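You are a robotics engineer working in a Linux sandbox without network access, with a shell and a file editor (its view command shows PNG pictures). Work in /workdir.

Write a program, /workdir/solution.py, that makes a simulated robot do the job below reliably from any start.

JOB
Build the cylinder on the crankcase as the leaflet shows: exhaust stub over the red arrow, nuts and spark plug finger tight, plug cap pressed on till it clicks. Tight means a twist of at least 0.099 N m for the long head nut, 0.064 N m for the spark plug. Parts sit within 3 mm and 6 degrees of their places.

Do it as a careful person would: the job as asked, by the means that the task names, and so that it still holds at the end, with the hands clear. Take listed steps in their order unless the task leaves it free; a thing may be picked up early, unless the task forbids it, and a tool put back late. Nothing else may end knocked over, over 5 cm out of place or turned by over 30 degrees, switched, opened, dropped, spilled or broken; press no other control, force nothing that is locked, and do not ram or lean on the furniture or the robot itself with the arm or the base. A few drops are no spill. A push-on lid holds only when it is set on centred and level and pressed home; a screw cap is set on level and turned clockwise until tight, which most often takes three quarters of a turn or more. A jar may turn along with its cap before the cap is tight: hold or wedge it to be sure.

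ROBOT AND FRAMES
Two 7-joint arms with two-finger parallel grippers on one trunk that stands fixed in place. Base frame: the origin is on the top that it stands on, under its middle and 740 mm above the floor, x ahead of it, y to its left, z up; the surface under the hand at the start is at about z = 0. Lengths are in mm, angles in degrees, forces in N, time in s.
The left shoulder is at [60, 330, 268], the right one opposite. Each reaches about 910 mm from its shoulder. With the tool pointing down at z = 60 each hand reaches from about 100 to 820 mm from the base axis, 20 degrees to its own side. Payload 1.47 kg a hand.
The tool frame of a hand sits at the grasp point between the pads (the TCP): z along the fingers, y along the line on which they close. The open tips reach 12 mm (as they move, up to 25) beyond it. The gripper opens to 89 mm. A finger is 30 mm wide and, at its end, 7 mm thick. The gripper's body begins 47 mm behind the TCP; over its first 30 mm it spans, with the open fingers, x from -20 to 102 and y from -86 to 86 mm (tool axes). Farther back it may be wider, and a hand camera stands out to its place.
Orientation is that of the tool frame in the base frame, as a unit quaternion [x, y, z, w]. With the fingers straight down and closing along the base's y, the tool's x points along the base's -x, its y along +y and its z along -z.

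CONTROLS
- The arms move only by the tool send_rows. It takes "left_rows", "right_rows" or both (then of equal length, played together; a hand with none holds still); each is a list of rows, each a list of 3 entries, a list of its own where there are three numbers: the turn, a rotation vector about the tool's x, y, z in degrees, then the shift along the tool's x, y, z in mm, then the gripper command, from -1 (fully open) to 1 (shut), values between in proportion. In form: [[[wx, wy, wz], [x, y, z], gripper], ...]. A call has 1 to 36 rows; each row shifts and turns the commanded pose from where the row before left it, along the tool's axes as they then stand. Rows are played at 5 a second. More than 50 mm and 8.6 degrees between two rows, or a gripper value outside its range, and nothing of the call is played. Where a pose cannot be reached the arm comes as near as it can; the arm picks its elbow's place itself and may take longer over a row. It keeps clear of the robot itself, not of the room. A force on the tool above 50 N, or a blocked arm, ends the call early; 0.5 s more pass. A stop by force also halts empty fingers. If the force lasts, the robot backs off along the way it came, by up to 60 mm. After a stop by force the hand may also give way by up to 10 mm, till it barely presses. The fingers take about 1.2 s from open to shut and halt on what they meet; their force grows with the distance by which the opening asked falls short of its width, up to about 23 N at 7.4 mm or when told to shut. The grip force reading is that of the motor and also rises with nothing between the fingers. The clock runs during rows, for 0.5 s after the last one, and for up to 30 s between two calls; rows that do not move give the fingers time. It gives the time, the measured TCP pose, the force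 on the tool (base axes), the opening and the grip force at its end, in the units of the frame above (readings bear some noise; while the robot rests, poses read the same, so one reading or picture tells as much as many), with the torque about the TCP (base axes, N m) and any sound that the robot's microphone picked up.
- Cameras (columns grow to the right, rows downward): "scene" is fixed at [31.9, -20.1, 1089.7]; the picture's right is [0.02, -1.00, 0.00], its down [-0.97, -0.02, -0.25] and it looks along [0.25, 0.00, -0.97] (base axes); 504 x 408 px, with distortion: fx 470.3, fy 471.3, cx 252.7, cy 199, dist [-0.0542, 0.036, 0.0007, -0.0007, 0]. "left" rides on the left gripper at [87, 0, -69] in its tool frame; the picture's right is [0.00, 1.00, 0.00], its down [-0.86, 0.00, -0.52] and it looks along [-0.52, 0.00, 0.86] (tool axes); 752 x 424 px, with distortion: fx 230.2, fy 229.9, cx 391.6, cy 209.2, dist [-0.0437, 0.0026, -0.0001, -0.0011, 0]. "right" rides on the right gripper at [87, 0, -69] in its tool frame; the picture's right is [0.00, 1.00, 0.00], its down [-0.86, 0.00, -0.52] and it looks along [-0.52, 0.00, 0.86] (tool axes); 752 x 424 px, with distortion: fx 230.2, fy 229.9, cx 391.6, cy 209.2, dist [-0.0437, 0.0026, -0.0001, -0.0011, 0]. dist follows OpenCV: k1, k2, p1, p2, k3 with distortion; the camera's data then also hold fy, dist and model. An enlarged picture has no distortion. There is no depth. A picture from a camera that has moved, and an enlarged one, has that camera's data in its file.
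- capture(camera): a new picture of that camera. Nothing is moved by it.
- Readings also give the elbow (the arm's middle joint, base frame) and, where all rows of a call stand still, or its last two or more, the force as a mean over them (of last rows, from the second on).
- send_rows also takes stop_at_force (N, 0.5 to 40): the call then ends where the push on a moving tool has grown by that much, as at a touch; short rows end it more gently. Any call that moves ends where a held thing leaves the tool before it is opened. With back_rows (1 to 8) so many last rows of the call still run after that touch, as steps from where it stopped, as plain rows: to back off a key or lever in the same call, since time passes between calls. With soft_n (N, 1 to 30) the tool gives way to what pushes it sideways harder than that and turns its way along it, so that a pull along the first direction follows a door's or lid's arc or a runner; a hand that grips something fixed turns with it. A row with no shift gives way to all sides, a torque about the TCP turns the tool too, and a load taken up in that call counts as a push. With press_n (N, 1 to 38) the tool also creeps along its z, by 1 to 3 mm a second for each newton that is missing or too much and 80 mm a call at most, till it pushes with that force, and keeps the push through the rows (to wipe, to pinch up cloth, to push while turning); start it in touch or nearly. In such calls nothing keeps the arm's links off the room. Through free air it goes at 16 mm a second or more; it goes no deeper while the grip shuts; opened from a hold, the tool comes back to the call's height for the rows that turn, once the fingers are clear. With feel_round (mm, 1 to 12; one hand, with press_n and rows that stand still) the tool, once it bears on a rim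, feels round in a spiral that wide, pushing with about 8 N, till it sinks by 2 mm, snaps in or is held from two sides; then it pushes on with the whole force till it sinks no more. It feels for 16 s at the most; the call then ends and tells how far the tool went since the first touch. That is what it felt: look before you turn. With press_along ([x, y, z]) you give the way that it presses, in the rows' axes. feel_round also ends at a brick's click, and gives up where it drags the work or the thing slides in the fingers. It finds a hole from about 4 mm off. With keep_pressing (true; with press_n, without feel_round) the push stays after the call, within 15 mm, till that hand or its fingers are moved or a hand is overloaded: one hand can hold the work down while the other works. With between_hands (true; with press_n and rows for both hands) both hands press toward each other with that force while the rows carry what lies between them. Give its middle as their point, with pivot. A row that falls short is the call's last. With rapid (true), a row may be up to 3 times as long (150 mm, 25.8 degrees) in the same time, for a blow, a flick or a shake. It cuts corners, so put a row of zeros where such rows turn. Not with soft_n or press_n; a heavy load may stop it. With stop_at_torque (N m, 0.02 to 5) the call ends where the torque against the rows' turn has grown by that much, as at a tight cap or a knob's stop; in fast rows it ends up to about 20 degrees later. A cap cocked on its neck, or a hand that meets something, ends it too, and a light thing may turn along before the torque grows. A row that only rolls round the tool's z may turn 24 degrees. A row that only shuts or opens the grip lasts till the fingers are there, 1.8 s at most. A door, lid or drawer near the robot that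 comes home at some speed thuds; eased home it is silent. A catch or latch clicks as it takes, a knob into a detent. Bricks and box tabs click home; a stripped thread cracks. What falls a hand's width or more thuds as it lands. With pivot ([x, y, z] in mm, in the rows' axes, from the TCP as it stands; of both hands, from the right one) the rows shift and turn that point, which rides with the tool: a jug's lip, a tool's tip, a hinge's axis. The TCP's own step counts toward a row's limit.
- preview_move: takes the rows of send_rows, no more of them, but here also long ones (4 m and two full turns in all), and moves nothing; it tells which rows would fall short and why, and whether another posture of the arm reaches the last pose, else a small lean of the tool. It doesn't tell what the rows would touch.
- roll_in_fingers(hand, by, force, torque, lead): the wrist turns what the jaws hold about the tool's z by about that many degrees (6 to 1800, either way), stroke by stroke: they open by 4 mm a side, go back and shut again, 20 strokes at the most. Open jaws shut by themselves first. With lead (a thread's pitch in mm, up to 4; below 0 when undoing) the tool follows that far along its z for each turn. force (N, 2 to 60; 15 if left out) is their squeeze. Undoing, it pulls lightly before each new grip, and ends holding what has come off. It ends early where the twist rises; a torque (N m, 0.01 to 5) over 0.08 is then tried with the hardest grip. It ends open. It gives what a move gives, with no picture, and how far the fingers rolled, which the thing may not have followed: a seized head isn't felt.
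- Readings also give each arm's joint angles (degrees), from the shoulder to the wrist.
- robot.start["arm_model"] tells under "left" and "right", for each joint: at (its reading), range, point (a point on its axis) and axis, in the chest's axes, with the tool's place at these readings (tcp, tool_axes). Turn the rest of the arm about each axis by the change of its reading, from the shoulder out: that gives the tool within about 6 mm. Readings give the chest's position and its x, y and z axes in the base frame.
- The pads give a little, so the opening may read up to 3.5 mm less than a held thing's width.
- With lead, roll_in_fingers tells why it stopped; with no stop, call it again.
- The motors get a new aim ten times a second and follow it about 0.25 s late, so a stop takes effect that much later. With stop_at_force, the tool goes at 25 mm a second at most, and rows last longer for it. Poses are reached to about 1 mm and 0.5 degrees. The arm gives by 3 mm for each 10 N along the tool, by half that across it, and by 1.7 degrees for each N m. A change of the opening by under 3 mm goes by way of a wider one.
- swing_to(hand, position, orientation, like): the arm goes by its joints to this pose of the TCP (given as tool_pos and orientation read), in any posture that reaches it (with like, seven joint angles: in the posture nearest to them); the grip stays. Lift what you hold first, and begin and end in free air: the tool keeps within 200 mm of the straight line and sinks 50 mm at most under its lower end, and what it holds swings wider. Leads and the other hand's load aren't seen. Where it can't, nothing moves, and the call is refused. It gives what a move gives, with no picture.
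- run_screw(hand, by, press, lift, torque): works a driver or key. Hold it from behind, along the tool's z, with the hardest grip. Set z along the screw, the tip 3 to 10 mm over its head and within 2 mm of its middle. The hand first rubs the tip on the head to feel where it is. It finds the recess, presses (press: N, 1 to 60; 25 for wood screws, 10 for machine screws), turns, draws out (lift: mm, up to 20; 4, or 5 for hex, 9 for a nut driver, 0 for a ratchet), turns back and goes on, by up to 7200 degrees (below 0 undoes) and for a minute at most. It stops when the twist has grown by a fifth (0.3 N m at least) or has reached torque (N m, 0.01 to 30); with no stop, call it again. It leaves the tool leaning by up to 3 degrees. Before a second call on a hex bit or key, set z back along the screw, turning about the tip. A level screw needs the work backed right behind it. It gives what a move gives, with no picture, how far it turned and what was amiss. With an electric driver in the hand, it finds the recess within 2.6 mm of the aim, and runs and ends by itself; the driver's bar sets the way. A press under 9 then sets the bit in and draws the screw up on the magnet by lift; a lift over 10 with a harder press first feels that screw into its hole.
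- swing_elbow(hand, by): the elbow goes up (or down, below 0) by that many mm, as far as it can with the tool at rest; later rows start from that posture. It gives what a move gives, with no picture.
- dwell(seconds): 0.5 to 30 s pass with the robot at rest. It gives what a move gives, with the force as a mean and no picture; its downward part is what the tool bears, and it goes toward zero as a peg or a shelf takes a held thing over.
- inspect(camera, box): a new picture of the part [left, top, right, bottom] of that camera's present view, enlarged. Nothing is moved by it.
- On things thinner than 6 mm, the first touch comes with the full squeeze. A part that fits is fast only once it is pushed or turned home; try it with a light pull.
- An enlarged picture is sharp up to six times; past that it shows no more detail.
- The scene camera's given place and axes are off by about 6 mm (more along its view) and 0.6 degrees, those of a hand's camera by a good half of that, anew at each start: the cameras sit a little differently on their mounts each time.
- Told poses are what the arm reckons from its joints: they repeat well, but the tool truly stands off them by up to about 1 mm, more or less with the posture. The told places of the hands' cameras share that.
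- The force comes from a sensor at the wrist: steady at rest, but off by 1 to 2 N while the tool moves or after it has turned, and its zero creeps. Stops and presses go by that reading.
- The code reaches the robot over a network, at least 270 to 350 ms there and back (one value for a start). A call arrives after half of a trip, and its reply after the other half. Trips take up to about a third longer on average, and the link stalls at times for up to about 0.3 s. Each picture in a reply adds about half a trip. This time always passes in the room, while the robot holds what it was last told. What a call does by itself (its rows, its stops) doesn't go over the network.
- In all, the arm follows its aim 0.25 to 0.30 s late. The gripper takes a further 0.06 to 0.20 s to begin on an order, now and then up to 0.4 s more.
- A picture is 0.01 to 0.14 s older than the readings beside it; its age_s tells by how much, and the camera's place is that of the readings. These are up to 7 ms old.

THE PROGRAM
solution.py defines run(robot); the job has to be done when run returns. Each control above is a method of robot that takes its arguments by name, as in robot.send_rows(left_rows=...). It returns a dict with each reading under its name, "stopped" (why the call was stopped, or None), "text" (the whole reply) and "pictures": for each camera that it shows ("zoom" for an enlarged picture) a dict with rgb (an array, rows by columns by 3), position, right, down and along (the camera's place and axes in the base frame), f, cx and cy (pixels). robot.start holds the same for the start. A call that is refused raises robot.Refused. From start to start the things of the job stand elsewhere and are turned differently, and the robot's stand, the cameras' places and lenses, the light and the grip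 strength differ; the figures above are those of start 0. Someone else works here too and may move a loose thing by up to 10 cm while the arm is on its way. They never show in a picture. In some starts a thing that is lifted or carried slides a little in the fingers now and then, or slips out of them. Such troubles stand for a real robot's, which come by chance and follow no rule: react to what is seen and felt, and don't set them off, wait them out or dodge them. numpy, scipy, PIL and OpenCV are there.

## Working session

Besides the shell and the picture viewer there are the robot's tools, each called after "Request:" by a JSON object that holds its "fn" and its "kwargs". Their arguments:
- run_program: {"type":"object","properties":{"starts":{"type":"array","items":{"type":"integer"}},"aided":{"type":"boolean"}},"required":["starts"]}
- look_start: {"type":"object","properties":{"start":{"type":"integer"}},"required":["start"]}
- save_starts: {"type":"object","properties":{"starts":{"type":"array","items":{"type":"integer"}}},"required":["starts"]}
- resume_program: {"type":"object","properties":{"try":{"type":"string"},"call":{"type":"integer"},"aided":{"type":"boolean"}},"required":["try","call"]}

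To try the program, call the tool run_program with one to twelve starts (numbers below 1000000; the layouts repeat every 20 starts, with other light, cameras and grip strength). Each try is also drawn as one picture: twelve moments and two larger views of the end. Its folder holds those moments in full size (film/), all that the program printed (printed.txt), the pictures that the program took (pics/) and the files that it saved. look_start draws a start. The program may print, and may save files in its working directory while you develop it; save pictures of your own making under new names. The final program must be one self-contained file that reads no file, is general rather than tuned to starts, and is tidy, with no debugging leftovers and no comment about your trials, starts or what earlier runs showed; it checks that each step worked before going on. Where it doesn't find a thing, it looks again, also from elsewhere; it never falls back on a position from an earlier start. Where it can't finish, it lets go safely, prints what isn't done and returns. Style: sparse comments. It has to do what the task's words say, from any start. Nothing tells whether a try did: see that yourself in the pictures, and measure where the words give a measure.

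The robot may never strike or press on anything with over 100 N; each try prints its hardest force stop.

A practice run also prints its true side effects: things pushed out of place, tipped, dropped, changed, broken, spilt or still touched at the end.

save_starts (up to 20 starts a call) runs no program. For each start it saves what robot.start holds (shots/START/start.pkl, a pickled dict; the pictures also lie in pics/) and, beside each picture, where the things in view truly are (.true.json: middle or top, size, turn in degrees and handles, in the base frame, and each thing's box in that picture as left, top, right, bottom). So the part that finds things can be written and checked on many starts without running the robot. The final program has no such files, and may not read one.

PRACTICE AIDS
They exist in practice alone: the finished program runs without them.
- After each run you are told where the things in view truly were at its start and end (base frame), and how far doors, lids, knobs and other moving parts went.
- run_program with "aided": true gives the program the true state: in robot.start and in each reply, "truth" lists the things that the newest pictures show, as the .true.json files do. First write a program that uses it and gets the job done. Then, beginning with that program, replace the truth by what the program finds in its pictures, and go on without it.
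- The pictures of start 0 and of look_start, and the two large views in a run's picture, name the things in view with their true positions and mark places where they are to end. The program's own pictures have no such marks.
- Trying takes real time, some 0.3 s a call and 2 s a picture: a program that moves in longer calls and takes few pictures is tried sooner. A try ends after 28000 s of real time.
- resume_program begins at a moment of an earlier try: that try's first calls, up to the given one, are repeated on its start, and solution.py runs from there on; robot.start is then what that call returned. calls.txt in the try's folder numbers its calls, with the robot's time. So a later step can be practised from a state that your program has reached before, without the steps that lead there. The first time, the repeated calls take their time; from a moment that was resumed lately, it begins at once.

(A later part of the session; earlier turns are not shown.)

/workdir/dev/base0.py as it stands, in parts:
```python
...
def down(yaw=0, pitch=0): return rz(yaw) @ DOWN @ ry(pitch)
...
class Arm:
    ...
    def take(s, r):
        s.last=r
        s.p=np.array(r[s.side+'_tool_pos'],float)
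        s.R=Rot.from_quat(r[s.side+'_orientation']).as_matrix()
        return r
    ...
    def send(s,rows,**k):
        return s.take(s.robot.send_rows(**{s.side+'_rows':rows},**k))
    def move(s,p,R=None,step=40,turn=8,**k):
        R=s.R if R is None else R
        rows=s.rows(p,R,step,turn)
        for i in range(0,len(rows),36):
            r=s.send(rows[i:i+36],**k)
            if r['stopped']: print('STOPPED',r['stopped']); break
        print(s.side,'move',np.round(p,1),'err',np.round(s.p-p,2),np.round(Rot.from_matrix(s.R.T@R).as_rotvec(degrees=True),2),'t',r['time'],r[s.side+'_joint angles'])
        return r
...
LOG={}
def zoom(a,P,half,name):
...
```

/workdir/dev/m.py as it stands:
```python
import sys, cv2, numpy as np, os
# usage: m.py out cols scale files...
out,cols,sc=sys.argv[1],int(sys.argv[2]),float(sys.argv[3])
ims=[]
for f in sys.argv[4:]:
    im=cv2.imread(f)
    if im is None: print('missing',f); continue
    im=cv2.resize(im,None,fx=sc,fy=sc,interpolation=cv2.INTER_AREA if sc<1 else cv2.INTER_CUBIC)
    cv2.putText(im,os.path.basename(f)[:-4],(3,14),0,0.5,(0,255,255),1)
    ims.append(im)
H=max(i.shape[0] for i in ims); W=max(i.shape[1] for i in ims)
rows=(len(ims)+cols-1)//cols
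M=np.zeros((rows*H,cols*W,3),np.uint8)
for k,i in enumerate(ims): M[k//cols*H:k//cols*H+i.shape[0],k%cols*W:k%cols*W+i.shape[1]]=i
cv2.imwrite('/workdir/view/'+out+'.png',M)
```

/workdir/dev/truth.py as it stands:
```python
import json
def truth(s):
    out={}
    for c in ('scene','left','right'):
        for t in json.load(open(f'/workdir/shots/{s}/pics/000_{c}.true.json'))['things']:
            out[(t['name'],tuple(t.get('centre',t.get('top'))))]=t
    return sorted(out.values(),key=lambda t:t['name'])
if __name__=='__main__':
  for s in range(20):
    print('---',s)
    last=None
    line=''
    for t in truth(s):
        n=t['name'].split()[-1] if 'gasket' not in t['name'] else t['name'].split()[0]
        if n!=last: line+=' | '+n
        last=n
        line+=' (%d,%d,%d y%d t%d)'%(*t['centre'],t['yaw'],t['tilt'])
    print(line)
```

View /workdir/view/a.png

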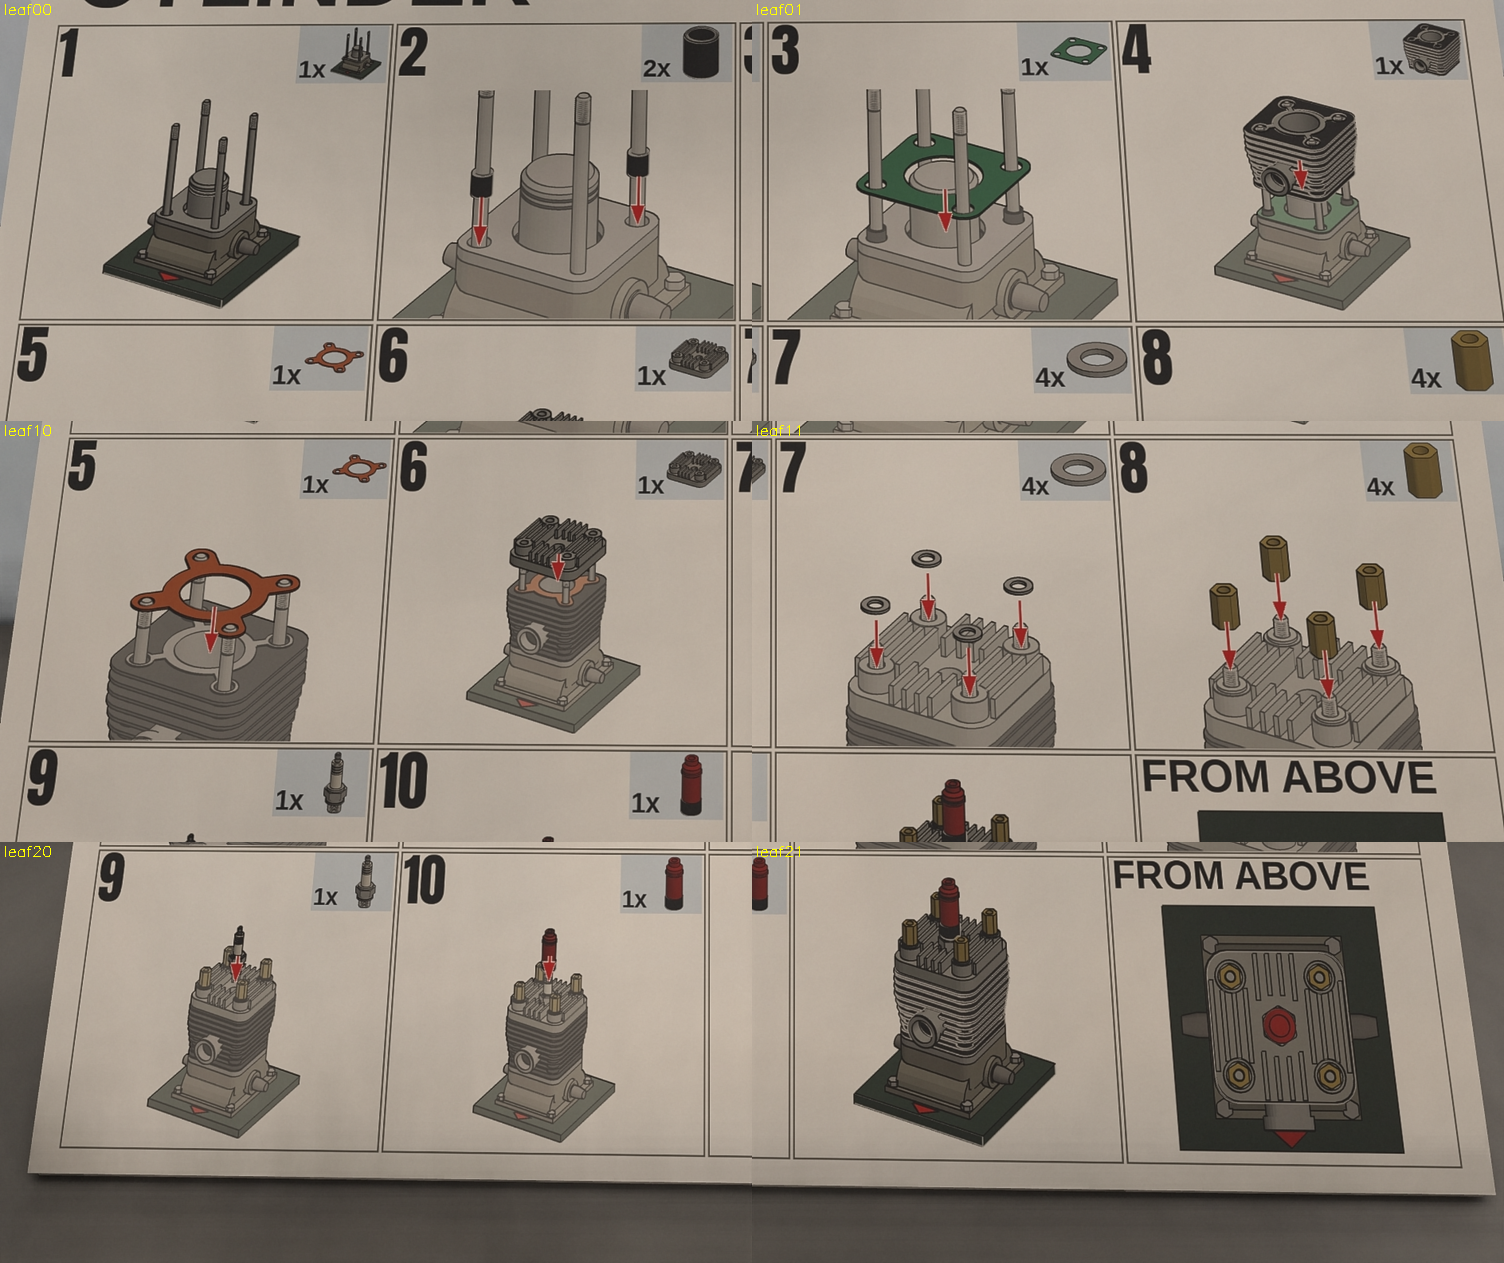

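View /workdir/view/b.png

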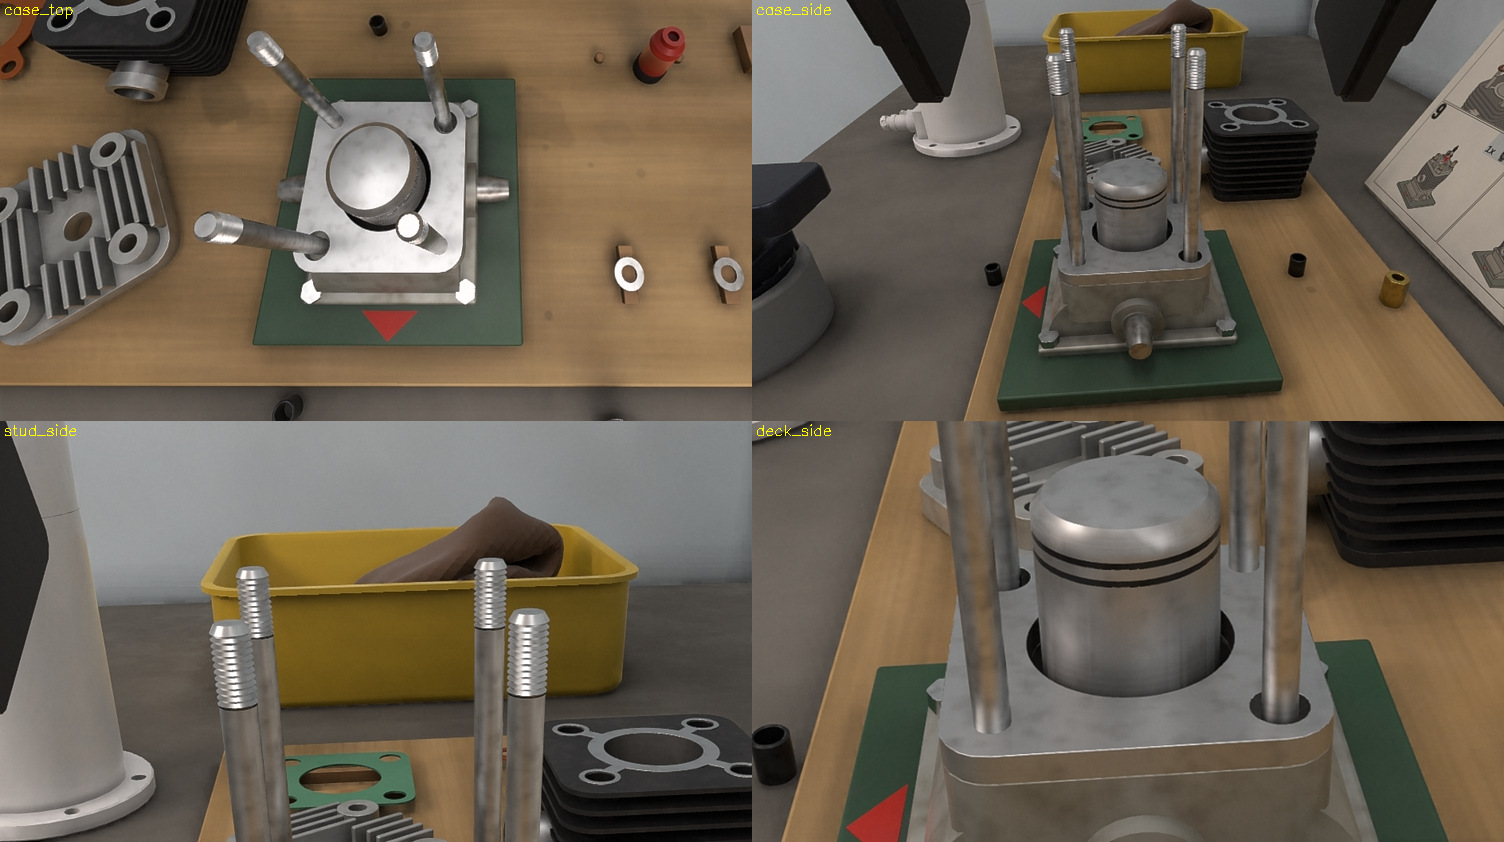

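View /workdir/view/c.png

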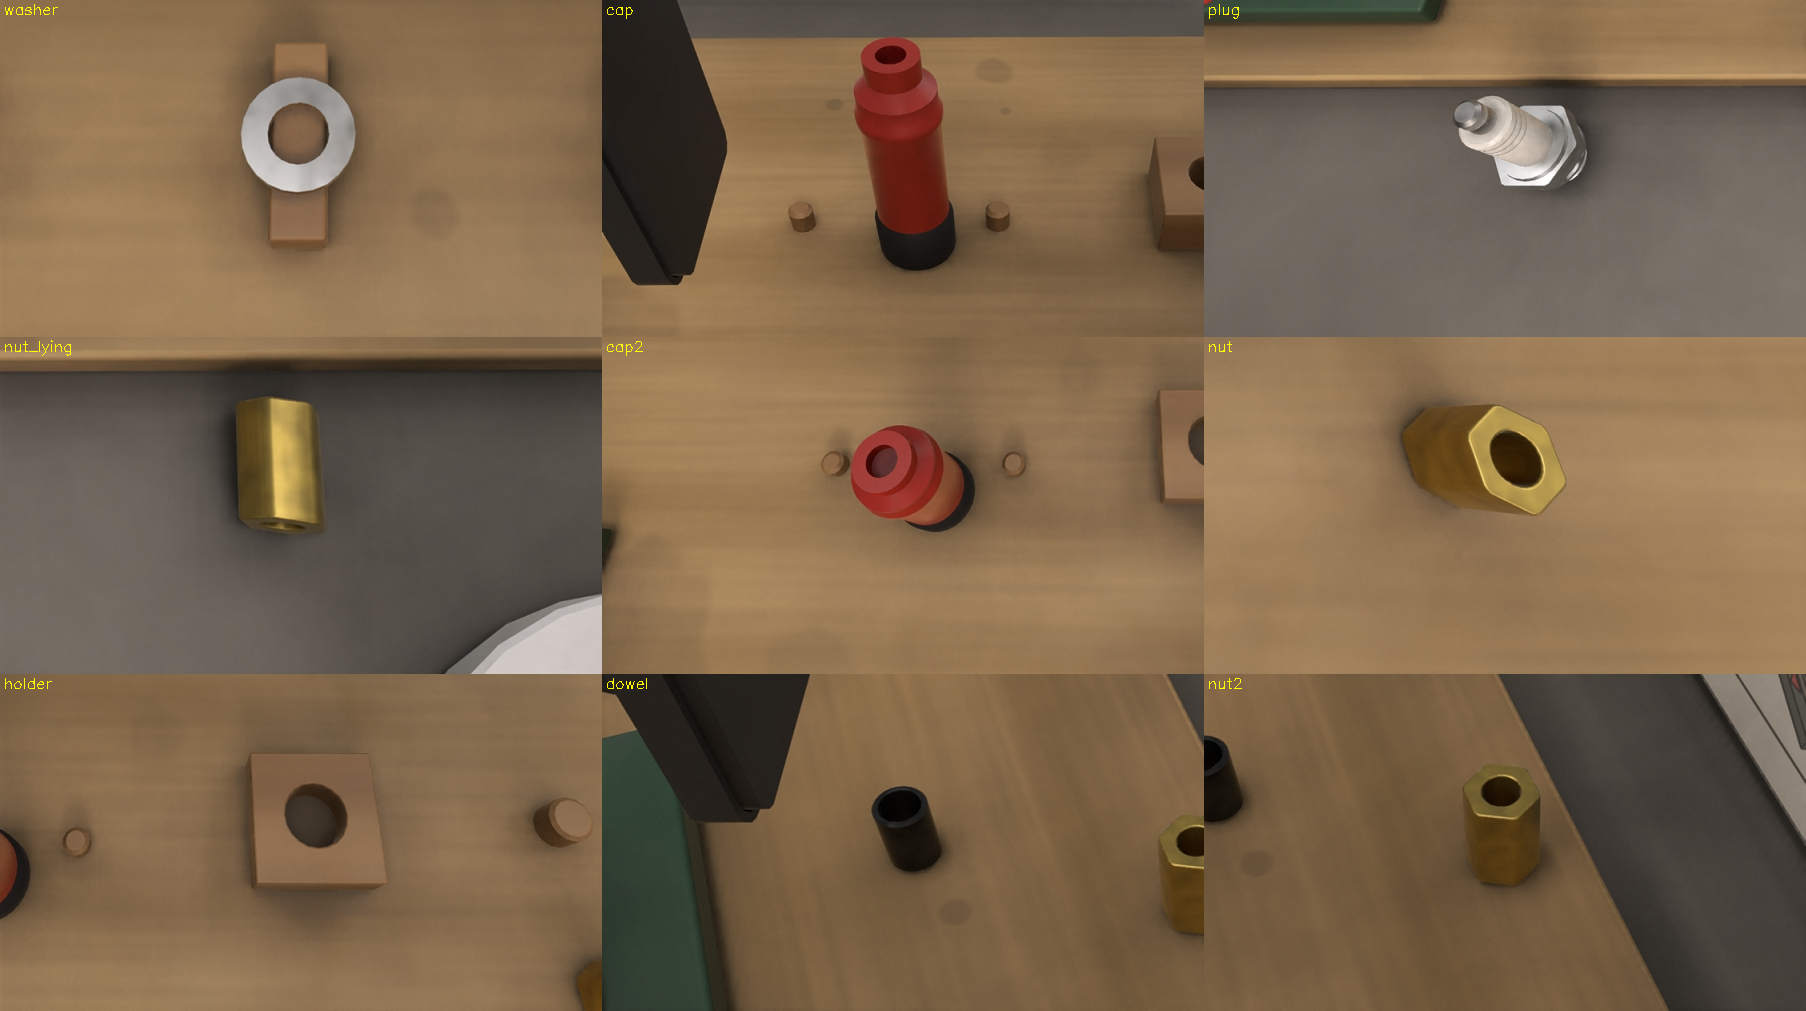

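View /workdir/view/d.png

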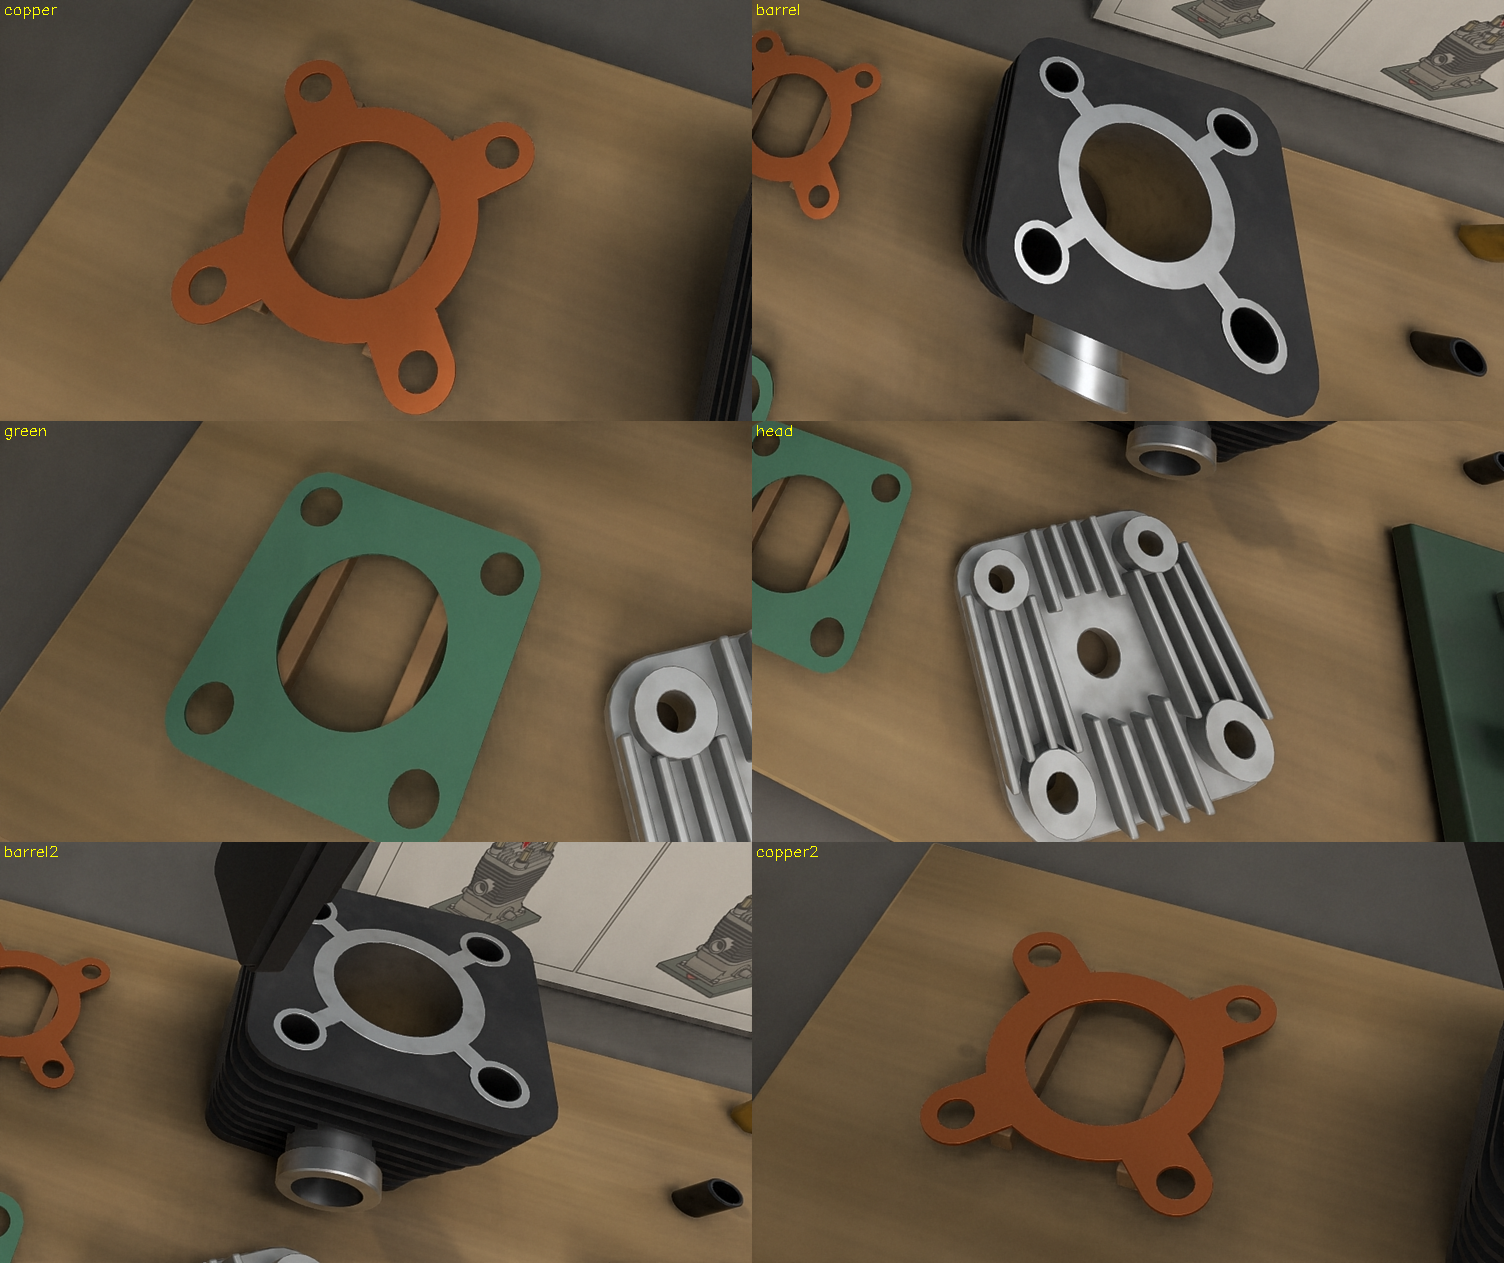

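```bash
cd /workdir
cat >> dev/base0.py <<'E'
class Kin:
    def __init__(s,start,side):
        m=start['arm_model'][side]; A=np.array(start['chest axes']).T; c=np.array(start['chest position'])
        s.at=np.array(m['at']); s.range=np.array(m['range'])
        s.pt=np.array(m['point'])@A.T+c; s.ax=np.array(m['axis'])@A.T; s.ax/=np.linalg.norm(s.ax,axis=1)[:,None]
        s.tcp=A@m['tcp']+c; s.R0=Rot.from_quat(start[side+'_orientation']).as_matrix()
    def fk(s,q):
        R=np.eye(3); t=np.zeros(3); pts=[];axs=[]
        for M,p,a in zip(Rot.from_rotvec(s.ax*np.radians(q-s.at)[:,None]).as_matrix(),s.pt,s.ax):
            pts.append(R@p+t); axs.append(R@a)
            t=t+R@(p-M@p); R=R@M
        return R@s.tcp+t,R@s.R0,np.array(pts),np.array(axs)
    def ik(s,p,R):
        p=np.array(p,float); w=p-247*R[:,2]-s.pt[0]
        q=np.array([np.degrees(np.arctan2(w[1],w[0]))*s.ax[0,2],-10,0,130,0,60,0.])
        for i in range(60):
            pp,RR,pts,axs=s.fk(q)
            e=np.r_[p-pp,200*Rot.from_matrix(R@RR.T).as_rotvec()]
            if i==0:
                q[6]=np.degrees(np.arctan2(np.cross(RR[:,0],R[:,0])@axs[6],RR[:,0]@R[:,0])); continue
            if np.linalg.norm(e)<0.05: break
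            J=np.vstack([np.cross(axs,pp-pts).T,200*axs.T]); J[:,2]=0
            d=np.degrees(np.linalg.solve(J.T@J+np.eye(7)*20,J.T@e))
            q+=d*min(1,20/np.abs(d).max())
        q[6]=(q[6]+180)%360-180
        return q
def swing(a,p,R):
    k=Kin(a.robot.start,a.side); q=k.ik(p,R)
    try:
        r=a.take(a.robot.swing_to(hand=a.side,position=list(map(float,p)),orientation=Rot.from_matrix(R).as_quat().tolist(),like=np.clip(q,k.range[:,0],k.range[:,1]).tolist()))
    except a.robot.Refused as e:
        print('swing refused',e); return
    print(a.side,'swing',np.round(q,1),'got',r[a.side+'_joint angles'],'err',np.round(a.p-p,2),'t',r['time'],extra(r))
def extra(r):
    return [l for l in r['text'].split('\n') if not l.startswith(('left_','right_','chest','time'))]
E
cat dev/base0.py > solution.py; cat >> solution.py <<'E'
def run(robot):
    L,R=Arm(robot,'left'),Arm(robot,'right')
    C=np.array([250,-10,0.])
    swing(L,[350,300,330],down(90))
    swing(R,[350,-300,330],down(-90))
    # hand shape
    swing(R,[350,-150,330],down(-90,0))
    swing(L,[350,100,370],down(-90,-55))
    for g in (-1,0,1):
        R.grip=g; r=R.send([[[0,0,0],[0,0,0],g]]); print('gap',r['right_finger_gap'],r['right_finger_force'],r['time'],R.p)
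        zoom(L,R.p+[0,0,30],75,f'hand_f{g}')
    zoom(L,R.p+[0,0,140],190,'hand_f_all')
    R.move(R.p,down(-180))
    zoom(L,R.p+[0,0,30],75,'hand_s'); zoom(L,R.p+[0,0,140],190,'hand_s_all')
    for g in (0.8,0.6,0.55,0.5,0.2,-0.4,-0.8,-1):
        R.grip=g; r=R.send([[[0,0,0],[0,0,0],g]]); print('gap',g,r['right_finger_gap'],r['right_finger_force'],r['time'],R.p)
    swing(L,[350,300,330],down(-90))
    R.move([270,-10,215],down(-90)); R.move([270,-10,215],down(0))
    print('small steps')
    for d in ([0,0,0],[0,0,0],[.3,0,0],[.3,0,0],[.3,0,0],[-.3,0,0],[-.3,0,0],[-.3,0,0],[0,1,0],[0,1,0],[0,-1,0],[0,-1,0],[0,0,2],[0,0,2],[0,0,-2],[0,0,-2],[0,0,10],[0,0,-10]):
        p=R.p; r=R.send([[[0,0,0],d,-1]]); print(d,R.p,np.round(R.R.T@(R.p-p),2),r['right_orientation'],r['time'],r['right_wrist_force'])
    for i in range(3):
        r=R.take(robot.dwell(seconds=1)); print(R.p,r['right_orientation'],r['time'])
    for A,yaws in ((R,(0,-45,-90,-135,-180,-225,-270)),(L,(270,225,180,135,90,45,0))):
        for y in yaws:
            A.move(C+[0,0,215],down(y))
            zoom(A,C+[0,0,60],95,f'{A.side}{abs(y)}_all')
            zoom(A,C+[0,0,168],42,f'{A.side}{abs(y)}_tips')
        if A is R:
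            R.move([330,-100,300],down(-180)); swing(R,[350,-300,330],down(-90))
    pickle.dump(LOG,open('log.pkl','wb'))
E
```

```text
(no output)
```

Request:
{"fn": "run_program", "kwargs": {"starts": [0], "aided": true}}

```text
start 0: the program ran to its end; ended at 118 s after 90 calls; force stops 0; side effects: none; picture: runs/005_start0/film.png
truly, at the start (base frame, mm): green base gasket middle [233.0, 295.0, 18.0], turned -90.0 degrees; black cylinder barrel middle [359.0, 160.0, 43.0], turned -90.0 degrees; copper head gasket middle [360.0, 295.0, 18.0], turned -90.0 degrees; cylinder head middle [233.0, 173.0, 22.0], turned 122.0 degrees; hollow dowel middle [363.0, 17.0, 17.0], turned -82.0 degrees; head washer middle [210.0, -140.0, 18.0], turned -90.0 degrees; head washer middle [210.0, -195.0, 18.0], turned -90.0 degrees; head washer middle [210.0, -250.0, 18.0], turned -90.0 degrees; head washer middle [210.0, -305.0, 18.0], turned -90.0 degrees; long head nut middle [142.0, -271.0, 7.0], turned 82.0 degrees; long head nut middle [307.0, -322.0, 20.0], turned 155.0 degrees; long head nut middle [457.0, -356.0, 7.0], turned 87.0 degrees; long head nut middle [413.0, -17.0, 20.0], turned 122.0 degrees; spark plug middle [138.0, -126.0, 32.0], turned 120.0 degrees; red plug cap middle [332.0, -173.0, 38.0], turned 31.0 degrees; cylinder leaflet middle [570.0, -61.0, 133.0], turned -91.0 degrees
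truly, at the end (base frame, mm): green base gasket middle [233.0, 295.0, 18.0], turned -90.0 degrees; black cylinder barrel middle [359.0, 160.0, 43.0], turned -90.0 degrees; copper head gasket middle [360.0, 295.0, 18.0], turned -90.0 degrees; cylinder head middle [233.0, 173.0, 22.0], turned 122.0 degrees; hollow dowel middle [363.0, 17.0, 17.0], turned -82.0 degrees; head washer middle [210.0, -140.0, 18.0], turned -90.0 degrees; head washer middle [210.0, -195.0, 18.0], turned -90.0 degrees; head washer middle [210.0, -250.0, 18.0], turned -90.0 degrees; head washer middle [210.0, -305.0, 18.0], turned -90.0 degrees; long head nut middle [142.0, -271.0, 7.0], turned 82.0 degrees; long head nut middle [307.0, -322.0, 20.0], turned 155.0 degrees; long head nut middle [457.0, -356.0, 7.0], turned 87.0 degrees; long head nut middle [413.0, -17.0, 20.0], turned 122.0 degrees; spark plug middle [138.0, -126.0, 32.0], turned 120.0 degrees; red plug cap middle [332.0, -173.0, 38.0], turned 31.0 degrees; crankcase stand middle [250.0, -10.0, 93.0], turned -90.0 degrees
0, -0.001, 0.0] 58.8 [-0.1, -0.1, -0.2]
[0, 0, -2] [270.1 -10.4 213.1] [-0.1 -0.  -0.8] [0.004, 1.0, -0.001, 0.0] 59.8 [-0.3, 0.1, -0.5]
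[0, 0, -2] [269.9 -10.6 215.6] [ 0.2 -0.2 -2.5] [0.004, 1.0, 0.0, 0.0] 60.9 [-0.2, -0.1, 0.0]
[0, 0, 10] [269.8 -10.8 205.9] [ 0.1  -0.18  9.7 ] [0.003, 1.0, -0.001, 0.0] 61.9 [0.0, -0.1, -0.3]
[0, 0, -10] [269.7 -10.  216. ] [  0.1   0.8 -10.1] [0.003, 1.0, 0.0, 0.0] 63.0 [-0.1, -0.1, -0.4]
[269.7 -10.1 215.6] [0.004, 1.0, -0.001, 0.0] 64.8
[269.7 -10.1 215.6] [0.004, 1.0, -0.001, 0.0] 66.6
[269.6 -10.1 215.6] [0.004, 1.0, -0.001, 0.0] 68.4
right move [250. -10. 215.] err [-0.1 -0.3  0.1] [0.   0.23 0.11] t 69.5 [49.5, -18.3, 9.2, 137.5, 3.1, 60.5, -123.4]
right move [250. -10. 215.] err [0.1 0.1 0.1] [ 0.04  0.11 -0.13] t 72.5 [43.1, -18.5, 15.1, 137.3, 5.3, 60.8, -80.1]
right move [250. -10. 215.] err [0.5 0.3 0.2] [0.   0.   0.16] t 75.6 [36.6, -19.1, 21.0, 137.2, 7.7, 61.0, -37.5]
right move [250. -10. 215.] err [-0.3 -0.1  0.5] [-0.15  0.06 -0.08] t 78.7 [29.8, -20.3, 27.2, 137.2, 10.5, 61.5, 5.5]
right move [250. -10. 215.] err [-0.2 -0.1 -0.3] [-0.23  0.11 -0.  ] t 81.7 [22.4, -21.9, 33.7, 137.2, 13.8, 61.8, 47.6]
right move [250. -10. 215.] err [-0.1 -0.1 -0.2] [0.04 0.11 0.33] t 84.8 [14.4, -24.0, 40.8, 136.9, 17.5, 62.9, 89.2]
right move [250. -10. 215.] err [ 0.3  0.2 -0.5] [-0.32 -0.16 -0.4 ] t 87.9 [5.3, -27.8, 48.6, 136.4, 22.4, 64.6, 130.8]
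right move [ 330 -100  300] err [ 0.4 -0.2 -0.1] [-0.23  0.11 -0.  ] t 92.1 [18.4, -25.6, 17.9, 128.4, 8.1, 76.3, 32.7]
right swing [  5.9 -36.7   0.  132.5  -0.   84.2 -84.1] got [7.0, -36.7, -0.8, 132.5, -0.5, 84.1, -83.5] err [ 0.4 -0.2  0.5] t 95.4 []
left move [250. -10. 215.] err [-0.4 -0.3 -1.9] [0. 0. 0.] t 98.2 [15.9, -19.5, 41.6, 134.1, 14.5, 61.5, 138.8]
left move [250. -10. 215.] err [1.  0.6 0.3] [0.11 0.04 0.03] t 101.3 [23.0, -17.9, 35.0, 134.0, 11.6, 61.2, 96.0]
left move [250. -10. 215.] err [ 0.1 -0.3  0.1] [-0.23  0.   -0.23] t 104.4 [29.4, -16.5, 29.4, 133.9, 9.0, 61.1, 53.1]
left move [250. -10. 215.] err [-0.2 -0.4 -0.1] [-0.21  0.09  0.23] t 107.4 [35.2, -15.8, 24.1, 134.1, 7.1, 60.7, 10.2]
left move [250. -10. 215.] err [-0.3 -0.4  0.4] [ 0.16 -0.16 -0.32] t 110.5 [40.8, -15.3, 18.6, 134.2, 5.9, 60.5, -34.4]
left move [250. -10. 215.] err [ 0.3  1.2 -0.8] [-0.11 -0.04  0.03] t 113.5 [46.0, -15.1, 13.8, 134.6, 4.1, 60.1, -77.7]
left move [250. -10. 215.] err [-0.2 -0.8 -0.5] [ 0.11 -0.11  0.23] t 116.6 [51.1, -14.4, 9.2, 134.0, 2.7, 60.4, -121.2]
```

```bash
cd /workdir; d=$(ls -d runs/* | tail -1); head -48 $d/printed.txt | cut -c1-260; cd $d; python3 ../../dev/m.py a 2 1 hand_f-1.png hand_f0.png hand_f1.png hand_s.png hand_f_all.png hand_s_all.png
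```

```text
left swing [  6.  -36.7   0.  132.5  -0.   84.2 -84. ] got [6.8, -36.8, -0.6, 132.6, -0.5, 84.2, -83.5] err [-0.6  0.2 -0.3] t 2.2 []
right swing [  5.9 -36.7   0.  132.5  -0.   84.2 -84.1] got [7.0, -36.6, -0.9, 132.5, -0.4, 84.2, -83.5] err [ 0.4 -0.3 -0.1] t 4.8 []
right swing [ 31.8 -26.8   0.  125.7  -0.   81.1 -58.2] got [31.8, -27.0, -0.1, 125.9, 0.1, 81.0, -58.3] err [-0.5 -1.   0.1] t 7.2 []
left swing [  9.  -36.8   0.  141.9  57.3  74.2  82.4] got [8.1, -36.8, 0.7, 141.7, 57.4, 74.6, 82.3] err [0.1 0.1 0. ] t 11.5 []
gap 88.8 0.2 13.3 [ 349.7 -150.   329.8]
gap 44.9 0.1 15.7 [ 349.7 -150.1  329.8]
gap 0.0 12.0 18.1 [ 349.7 -150.   329.7]
right move [ 349.7 -150.   329.7] err [0.4 0.  0.4] [ 0.11  0.   -0.  ] t 22.3 [13.9, -27.7, 13.9, 125.5, 6.4, 81.6, 25.4]
gap 0.8 7.9 0.1 24.8 [ 350.1 -150.   330. ]
gap 0.6 18.0 0.1 26.2 [ 350.1 -150.   329.9]
gap 0.55 19.9 0.0 27.8 [ 350.  -150.   329.9]
gap 0.5 22.1 0.0 29.6 [ 350.  -150.   329.8]
gap 0.2 36.0 0.1 31.0 [ 350.  -150.   329.7]
gap -0.4 61.9 0.1 32.5 [ 350.  -150.   329.7]
gap -0.8 80.0 0.0 34.0 [ 350.  -150.   329.7]
gap -1 88.8 0.0 35.3 [ 350.  -150.   329.6]
left swing [  5.9 -36.7   0.  132.5   0.   84.2  96. ] got [5.9, -36.8, -0.2, 132.6, 0.1, 84.2, 95.8] err [-0.2  0.3  0.3] t 37.5 []
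right move [270 -10 215] err [-0.4 -0.4  0.3] [-0.16 -0.    0.32] t 40.7 [37.3, -16.7, 18.1, 135.5, 6.0, 60.6, -38.6]
right move [270 -10 215] err [ 0.1 -0.5  0.6] [-0.11  0.   -0.34] t 44.0 [48.4, -16.0, 7.8, 135.4, 2.4, 60.5, -125.1]
small steps
[0, 0, 0] [270.1 -10.4 215.6] [ 0.   0.1 -0. ] [0.004, 1.0, -0.001, 0.0] 45.1 [0.0, 0.4, -0.5]
[0, 0, 0] [270.1 -10.4 215.6] [0. 0. 0.] [0.004, 1.0, -0.001, 0.0] 46.1 [-0.2, 0.2, -0.4]
[0.3, 0, 0] [270.1 -10.4 215.6] [0. 0. 0.] [0.004, 1.0, -0.001, 0.0] 47.2 [-0.3, 0.2, -0.4]
[0.3, 0, 0] [269.2 -10.4 215.4] [ 0.9 -0.   0.2] [0.003, 1.0, -0.001, 0.0] 48.2 [-0.3, -0.4, -0.3]
[0.3, 0, 0] [269.3 -10.4 215.4] [-0.1  0.  -0. ] [0.004, 1.0, -0.001, 0.0] 49.3 [-0.2, -0.3, -0.2]
[-0.3, 0, 0] [269.3 -10.5 215.4] [-0.  -0.1  0. ] [0.004, 1.0, -0.001, 0.0] 50.4 [-0.1, -0.1, -0.3]
[-0.3, 0, 0] [269.3 -10.5 215.4] [0. 0. 0.] [0.004, 1.0, -0.001, 0.0] 51.4 [-0.1, -0.2, -0.1]
[-0.3, 0, 0] [270.1 -10.3 215.6] [-0.8   0.21 -0.2 ] [0.004, 1.0, -0.001, 0.0] 52.5 [0.1, 0.0, -0.7]
[0, 1, 0] [270.   -9.3 215.6] [ 0.11  1.   -0.  ] [0.003, 1.0, -0.001, 0.0] 53.5 [-0.3, -0.3, 0.0]
[0, 1, 0] [270.1  -8.1 215.6] [-0.09  1.2  -0.  ] [0.003, 1.0, -0.001, 0.0] 54.6 [-0.4, 0.1, -0.2]
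[0, -1, 0] [270.2  -9.3 215.5] [-0.11 -1.2   0.1 ] [0.004, 1.0, -0.001, 0.0] 55.6 [-0.4, 0.0, -0.4]
[0, -1, 0] [270.2 -10.2 215.4] [-0.01 -0.9   0.1 ] [0.004, 1.0, -0.001, 0.0] 56.7 [-0.3, -0.4, -0.3]
[0, 0, 2] [270.3 -10.3 214. ] [-0.1 -0.1  1.4] [0.004, 1.0, -0.001, 0.0] 57.7 [0.1, -0.6, -0.3]
[0, 0, 2] [270.  -10.4 212.3] [ 0.3 -0.1  1.7] [0.004, 1.0, -0.001, 0.0] 58.8 [-0.1, -0.1, -0.2]
[0, 0, -2] [270.1 -10.4 213.1] [-0.1 -0.  -0.8] [0.004, 1.0, -0.001, 0.0] 59.8 [-0.3, 0.1, -0.5]
[0, 0, -2] [269.9 -10.6 215.6] [ 0.2 -0.2 -2.5] [0.004, 1.0, 0.0, 0.0] 60.9 [-0.2, -0.1, 0.0]
[0, 0, 10] [269.8 -10.8 205.9] [ 0.1  -0.18  9.7 ] [0.003, 1.0, -0.001, 0.0] 61.9 [0.0, -0.1, -0.3]
[0, 0, -10] [269.7 -10.  216. ] [  0.1   0.8 -10.1] [0.003, 1.0, 0.0, 0.0] 63.0 [-0.1, -0.1, -0.4]
[269.7 -10.1 215.6] [0.004, 1.0, -0.001, 0.0] 64.8
[269.7 -10.1 215.6] [0.004, 1.0, -0.001, 0.0] 66.6
[269.6 -10.1 215.6] [0.004, 1.0, -0.001, 0.0] 68.4
right move [250. -10. 215.] err [-0.1 -0.3  0.1] [0.   0.23 0.11] t 69.5 [49.5, -18.3, 9.2, 137.5, 3.1, 60.5, -123.4]
right move [250. -10. 215.] err [0.1 0.1 0.1] [ 0.04  0.11 -0.13] t 72.5 [43.1, -18.5, 15.1, 137.3, 5.3, 60.8, -80.1]
right move [250. -10. 215.] err [0.5 0.3 0.2] [0.   0.   0.16] t 75.6 [36.6, -19.1, 21.0, 137.2, 7.7, 61.0, -37.5]
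right move [250. -10. 215.] err [-0.3 -0.1  0.5] [-0.15  0.06 -0.08] t 78.7 [29.8, -20.3, 27.2, 137.2, 10.5, 61.5, 5.5]
right move [250. -10. 215.] err [-0.2 -0.1 -0.3] [-0.23  0.11 -0.  ] t 81.7 [22.4, -21.9, 33.7, 137.2, 13.8, 61.8, 47.6]
right move [250. -10. 215.] err [-0.1 -0.1 -0.2] [0.04 0.11 0.33] t 84.8 [14.4, -24.0, 40.8, 136.9, 17.5, 62.9, 89.2]
right move [250. -10. 215.] err [ 0.3  0.2 -0.5] [-0.32 -0.16 -0.4 ] t 87.9 [5.3, -27.8, 48.6, 136.4, 22.4, 64.6, 130.8]
```

View /workdir/view/a.png

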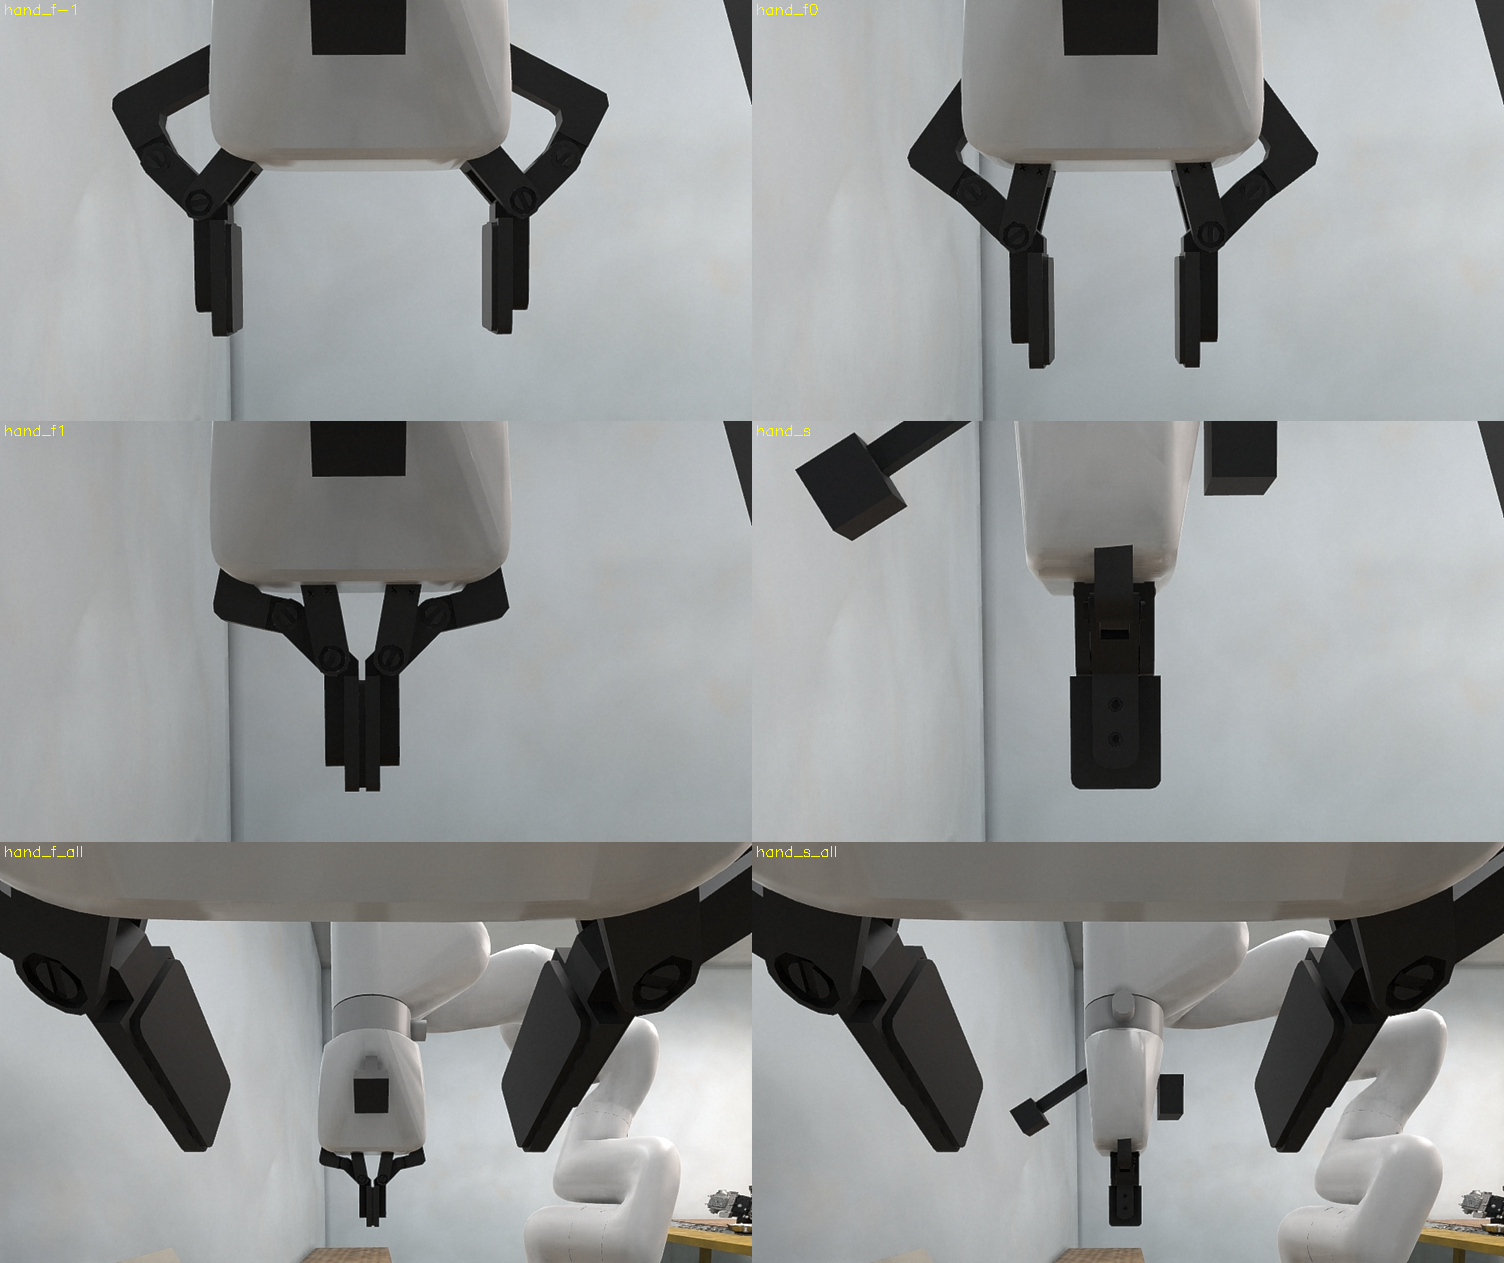

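```bash
cd /workdir/runs/005_start0; python3 ../../dev/m.py a 2 1 right0_all.png right0_tips.png right135_all.png right135_tips.png left90_all.png left90_tips.png
cat > /workdir/dev/v.py <<'E'
import numpy as np, cv2, pickle, sys
sys.path.insert(0,'/workdir/dev')
from base0 import *
def ray(pic,u,v):
    d=pic['along']+pic['right']*(u-pic['cx'])/pic['f']+pic['down']*(v-pic['cy'])/pic['f']
    return d/np.linalg.norm(d)
def flipped(pic,u,v):
    h,w=pic['rgb'].shape[:2]; return w-1-u,h-1-v
def hit(pic,u,v,val,ax=2):
    d=ray(pic,*flipped(pic,u,v)); return pic['position']+d*(val-pic['position'][ax])/d[ax]
E
python3 - <<'E'
import sys; sys.path.insert(0,'/workdir/dev')
from v import *
L=pickle.load(open('log.pkl','rb'))
T=np.array([349.7,-150,329.8])
np.set_printoptions(precision=1,suppress=True)
def show(n,pts,dy):
    print(n,[hit(L[n],u,v,-150+dy,1)[[0,2]]-T[[0,2]] for u,v in pts])
show('hand_f-1',[(212,335),(229,335),(497,333),(512,333),(213,220)],15)
show('hand_f-1',[(242,330),(482,328),(242,226)],-15)
show('hand_f-1',[(195,310),(529,308),(112,100),(608,100),(185,210),(140,160),(210,45)],7)
show('hand_f-1',[(210,120),(511,120),(360,160)],20)
show('hand_f0',[(1030-752,367),(1199-752,367)],15); show('hand_f0',[(908-752,158),(1318-752,155),(1010-752,340),(1218-752,340)],7)
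show('hand_f1',[(345,791-421),(380,791-421),(345,677-421)],15); show('hand_f1',[(326,765-421),(399,765-421),(214,610-421),(509,608-421),(280,630-421),(320,665-421)],7)
show('hand_s',[(1071-752,788-421),(1161-752,788-421),(1071-752,677-421)],7)
show('hand_s',[(1092-752,766-421),(1138-752,766-421)],13)
show('hand_s',[(796-752,470-421),(854-752,433-421),(907-752,506-421),(852-752,541-421),(832-752,528-421)],0)
show('hand_s',[(1027-752,565-421),(1176-752,565-421),(1015-752,0),(1198-752,0)],40)
show('hand_s',[(1204-752,495-421),(1277-752,480-421)],0)
show('hand_s_all',[(1085-752,1030-842),(1163-752,1035-842),(1160-752,1075-842),(1184-752,1075-842),(1184-752,1118-842),(1085-752,930-842),(1085-752,1075-842)],10)
show('hand_f_all',[(319,1110-842),(425,1110-842),(323,1040-842),(420,1040-842),(332,1000-842),(410,1005-842),(427,1027-842)],10)
E
```

```text
hand_f-1 [array([ 56.4, -14.4]), array([ 50.5, -14.4]), array([-42.7, -14.2]), array([-47.9, -14.2]), array([55.4, 25.4])]
hand_f-1 [array([ 49.9, -14.7]), array([-40.9, -14.4]), array([49.3, 24.4])]
hand_f-1 [array([63.6, -6.1]), array([-55.1,  -5.9]), array([91.4, 67.6]), array([-82.2,  66.8]), array([66.5, 29.3]), array([82. , 46.8]), array([56.8, 86.4])]
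hand_f-1 [array([55.1, 58.7]), array([-46.5,  58.2]), array([ 4.6, 45.1])]
hand_f0 [array([ 33.6, -25.7]), array([-25.3, -26. ])]
hand_f0 [array([76.4, 47.5]), array([-67.7,  47.9]), array([ 41.3, -16.9]), array([-32.7, -17.2])]
hand_f1 [array([ 10.2, -26.8]), array([ -2. , -26.9]), array([10. , 12.8])]
hand_f1 [array([ 17.1, -18.4]), array([ -8.9, -18.5]), array([56.2, 36.6]), array([-47.7,  36.8]), array([33. , 29.5]), array([19. , 17.1])]
hand_s [array([ 20.5, -26.6]), array([-11.6, -26.8]), array([20.2, 12.9])]
hand_s [array([ 12.8, -18.3]), array([ -3.3, -18.3])]
hand_s [array([117.8,  86.8]), array([96.8, 99.6]), array([78.5, 74. ]), array([98.5, 61.8]), array([105.5,  66.4])]
hand_s [array([32.1, 48.2]), array([-15.3,  48. ]), array([35.3, 93.1]), array([-22.3,  92.8])]
hand_s [array([-27.4,  77.4]), array([-53.4,  82.5])]
hand_s_all [array([ 40.9, 159. ]), array([-32.5, 154.2]), array([-29.8, 117.4]), array([-52.6, 117.3]), array([-52.8,  77.1]), array([ 39.8, 248.4]), array([ 41.5, 117.7])]
hand_f_all [array([54.7, 84.9]), array([-47. ,  84.5]), array([ 49.8, 149.9]), array([-41.9, 149.5]), array([ 40.9, 186.3]), array([-32.4, 181.4]), array([-48.5, 161.4])]
```

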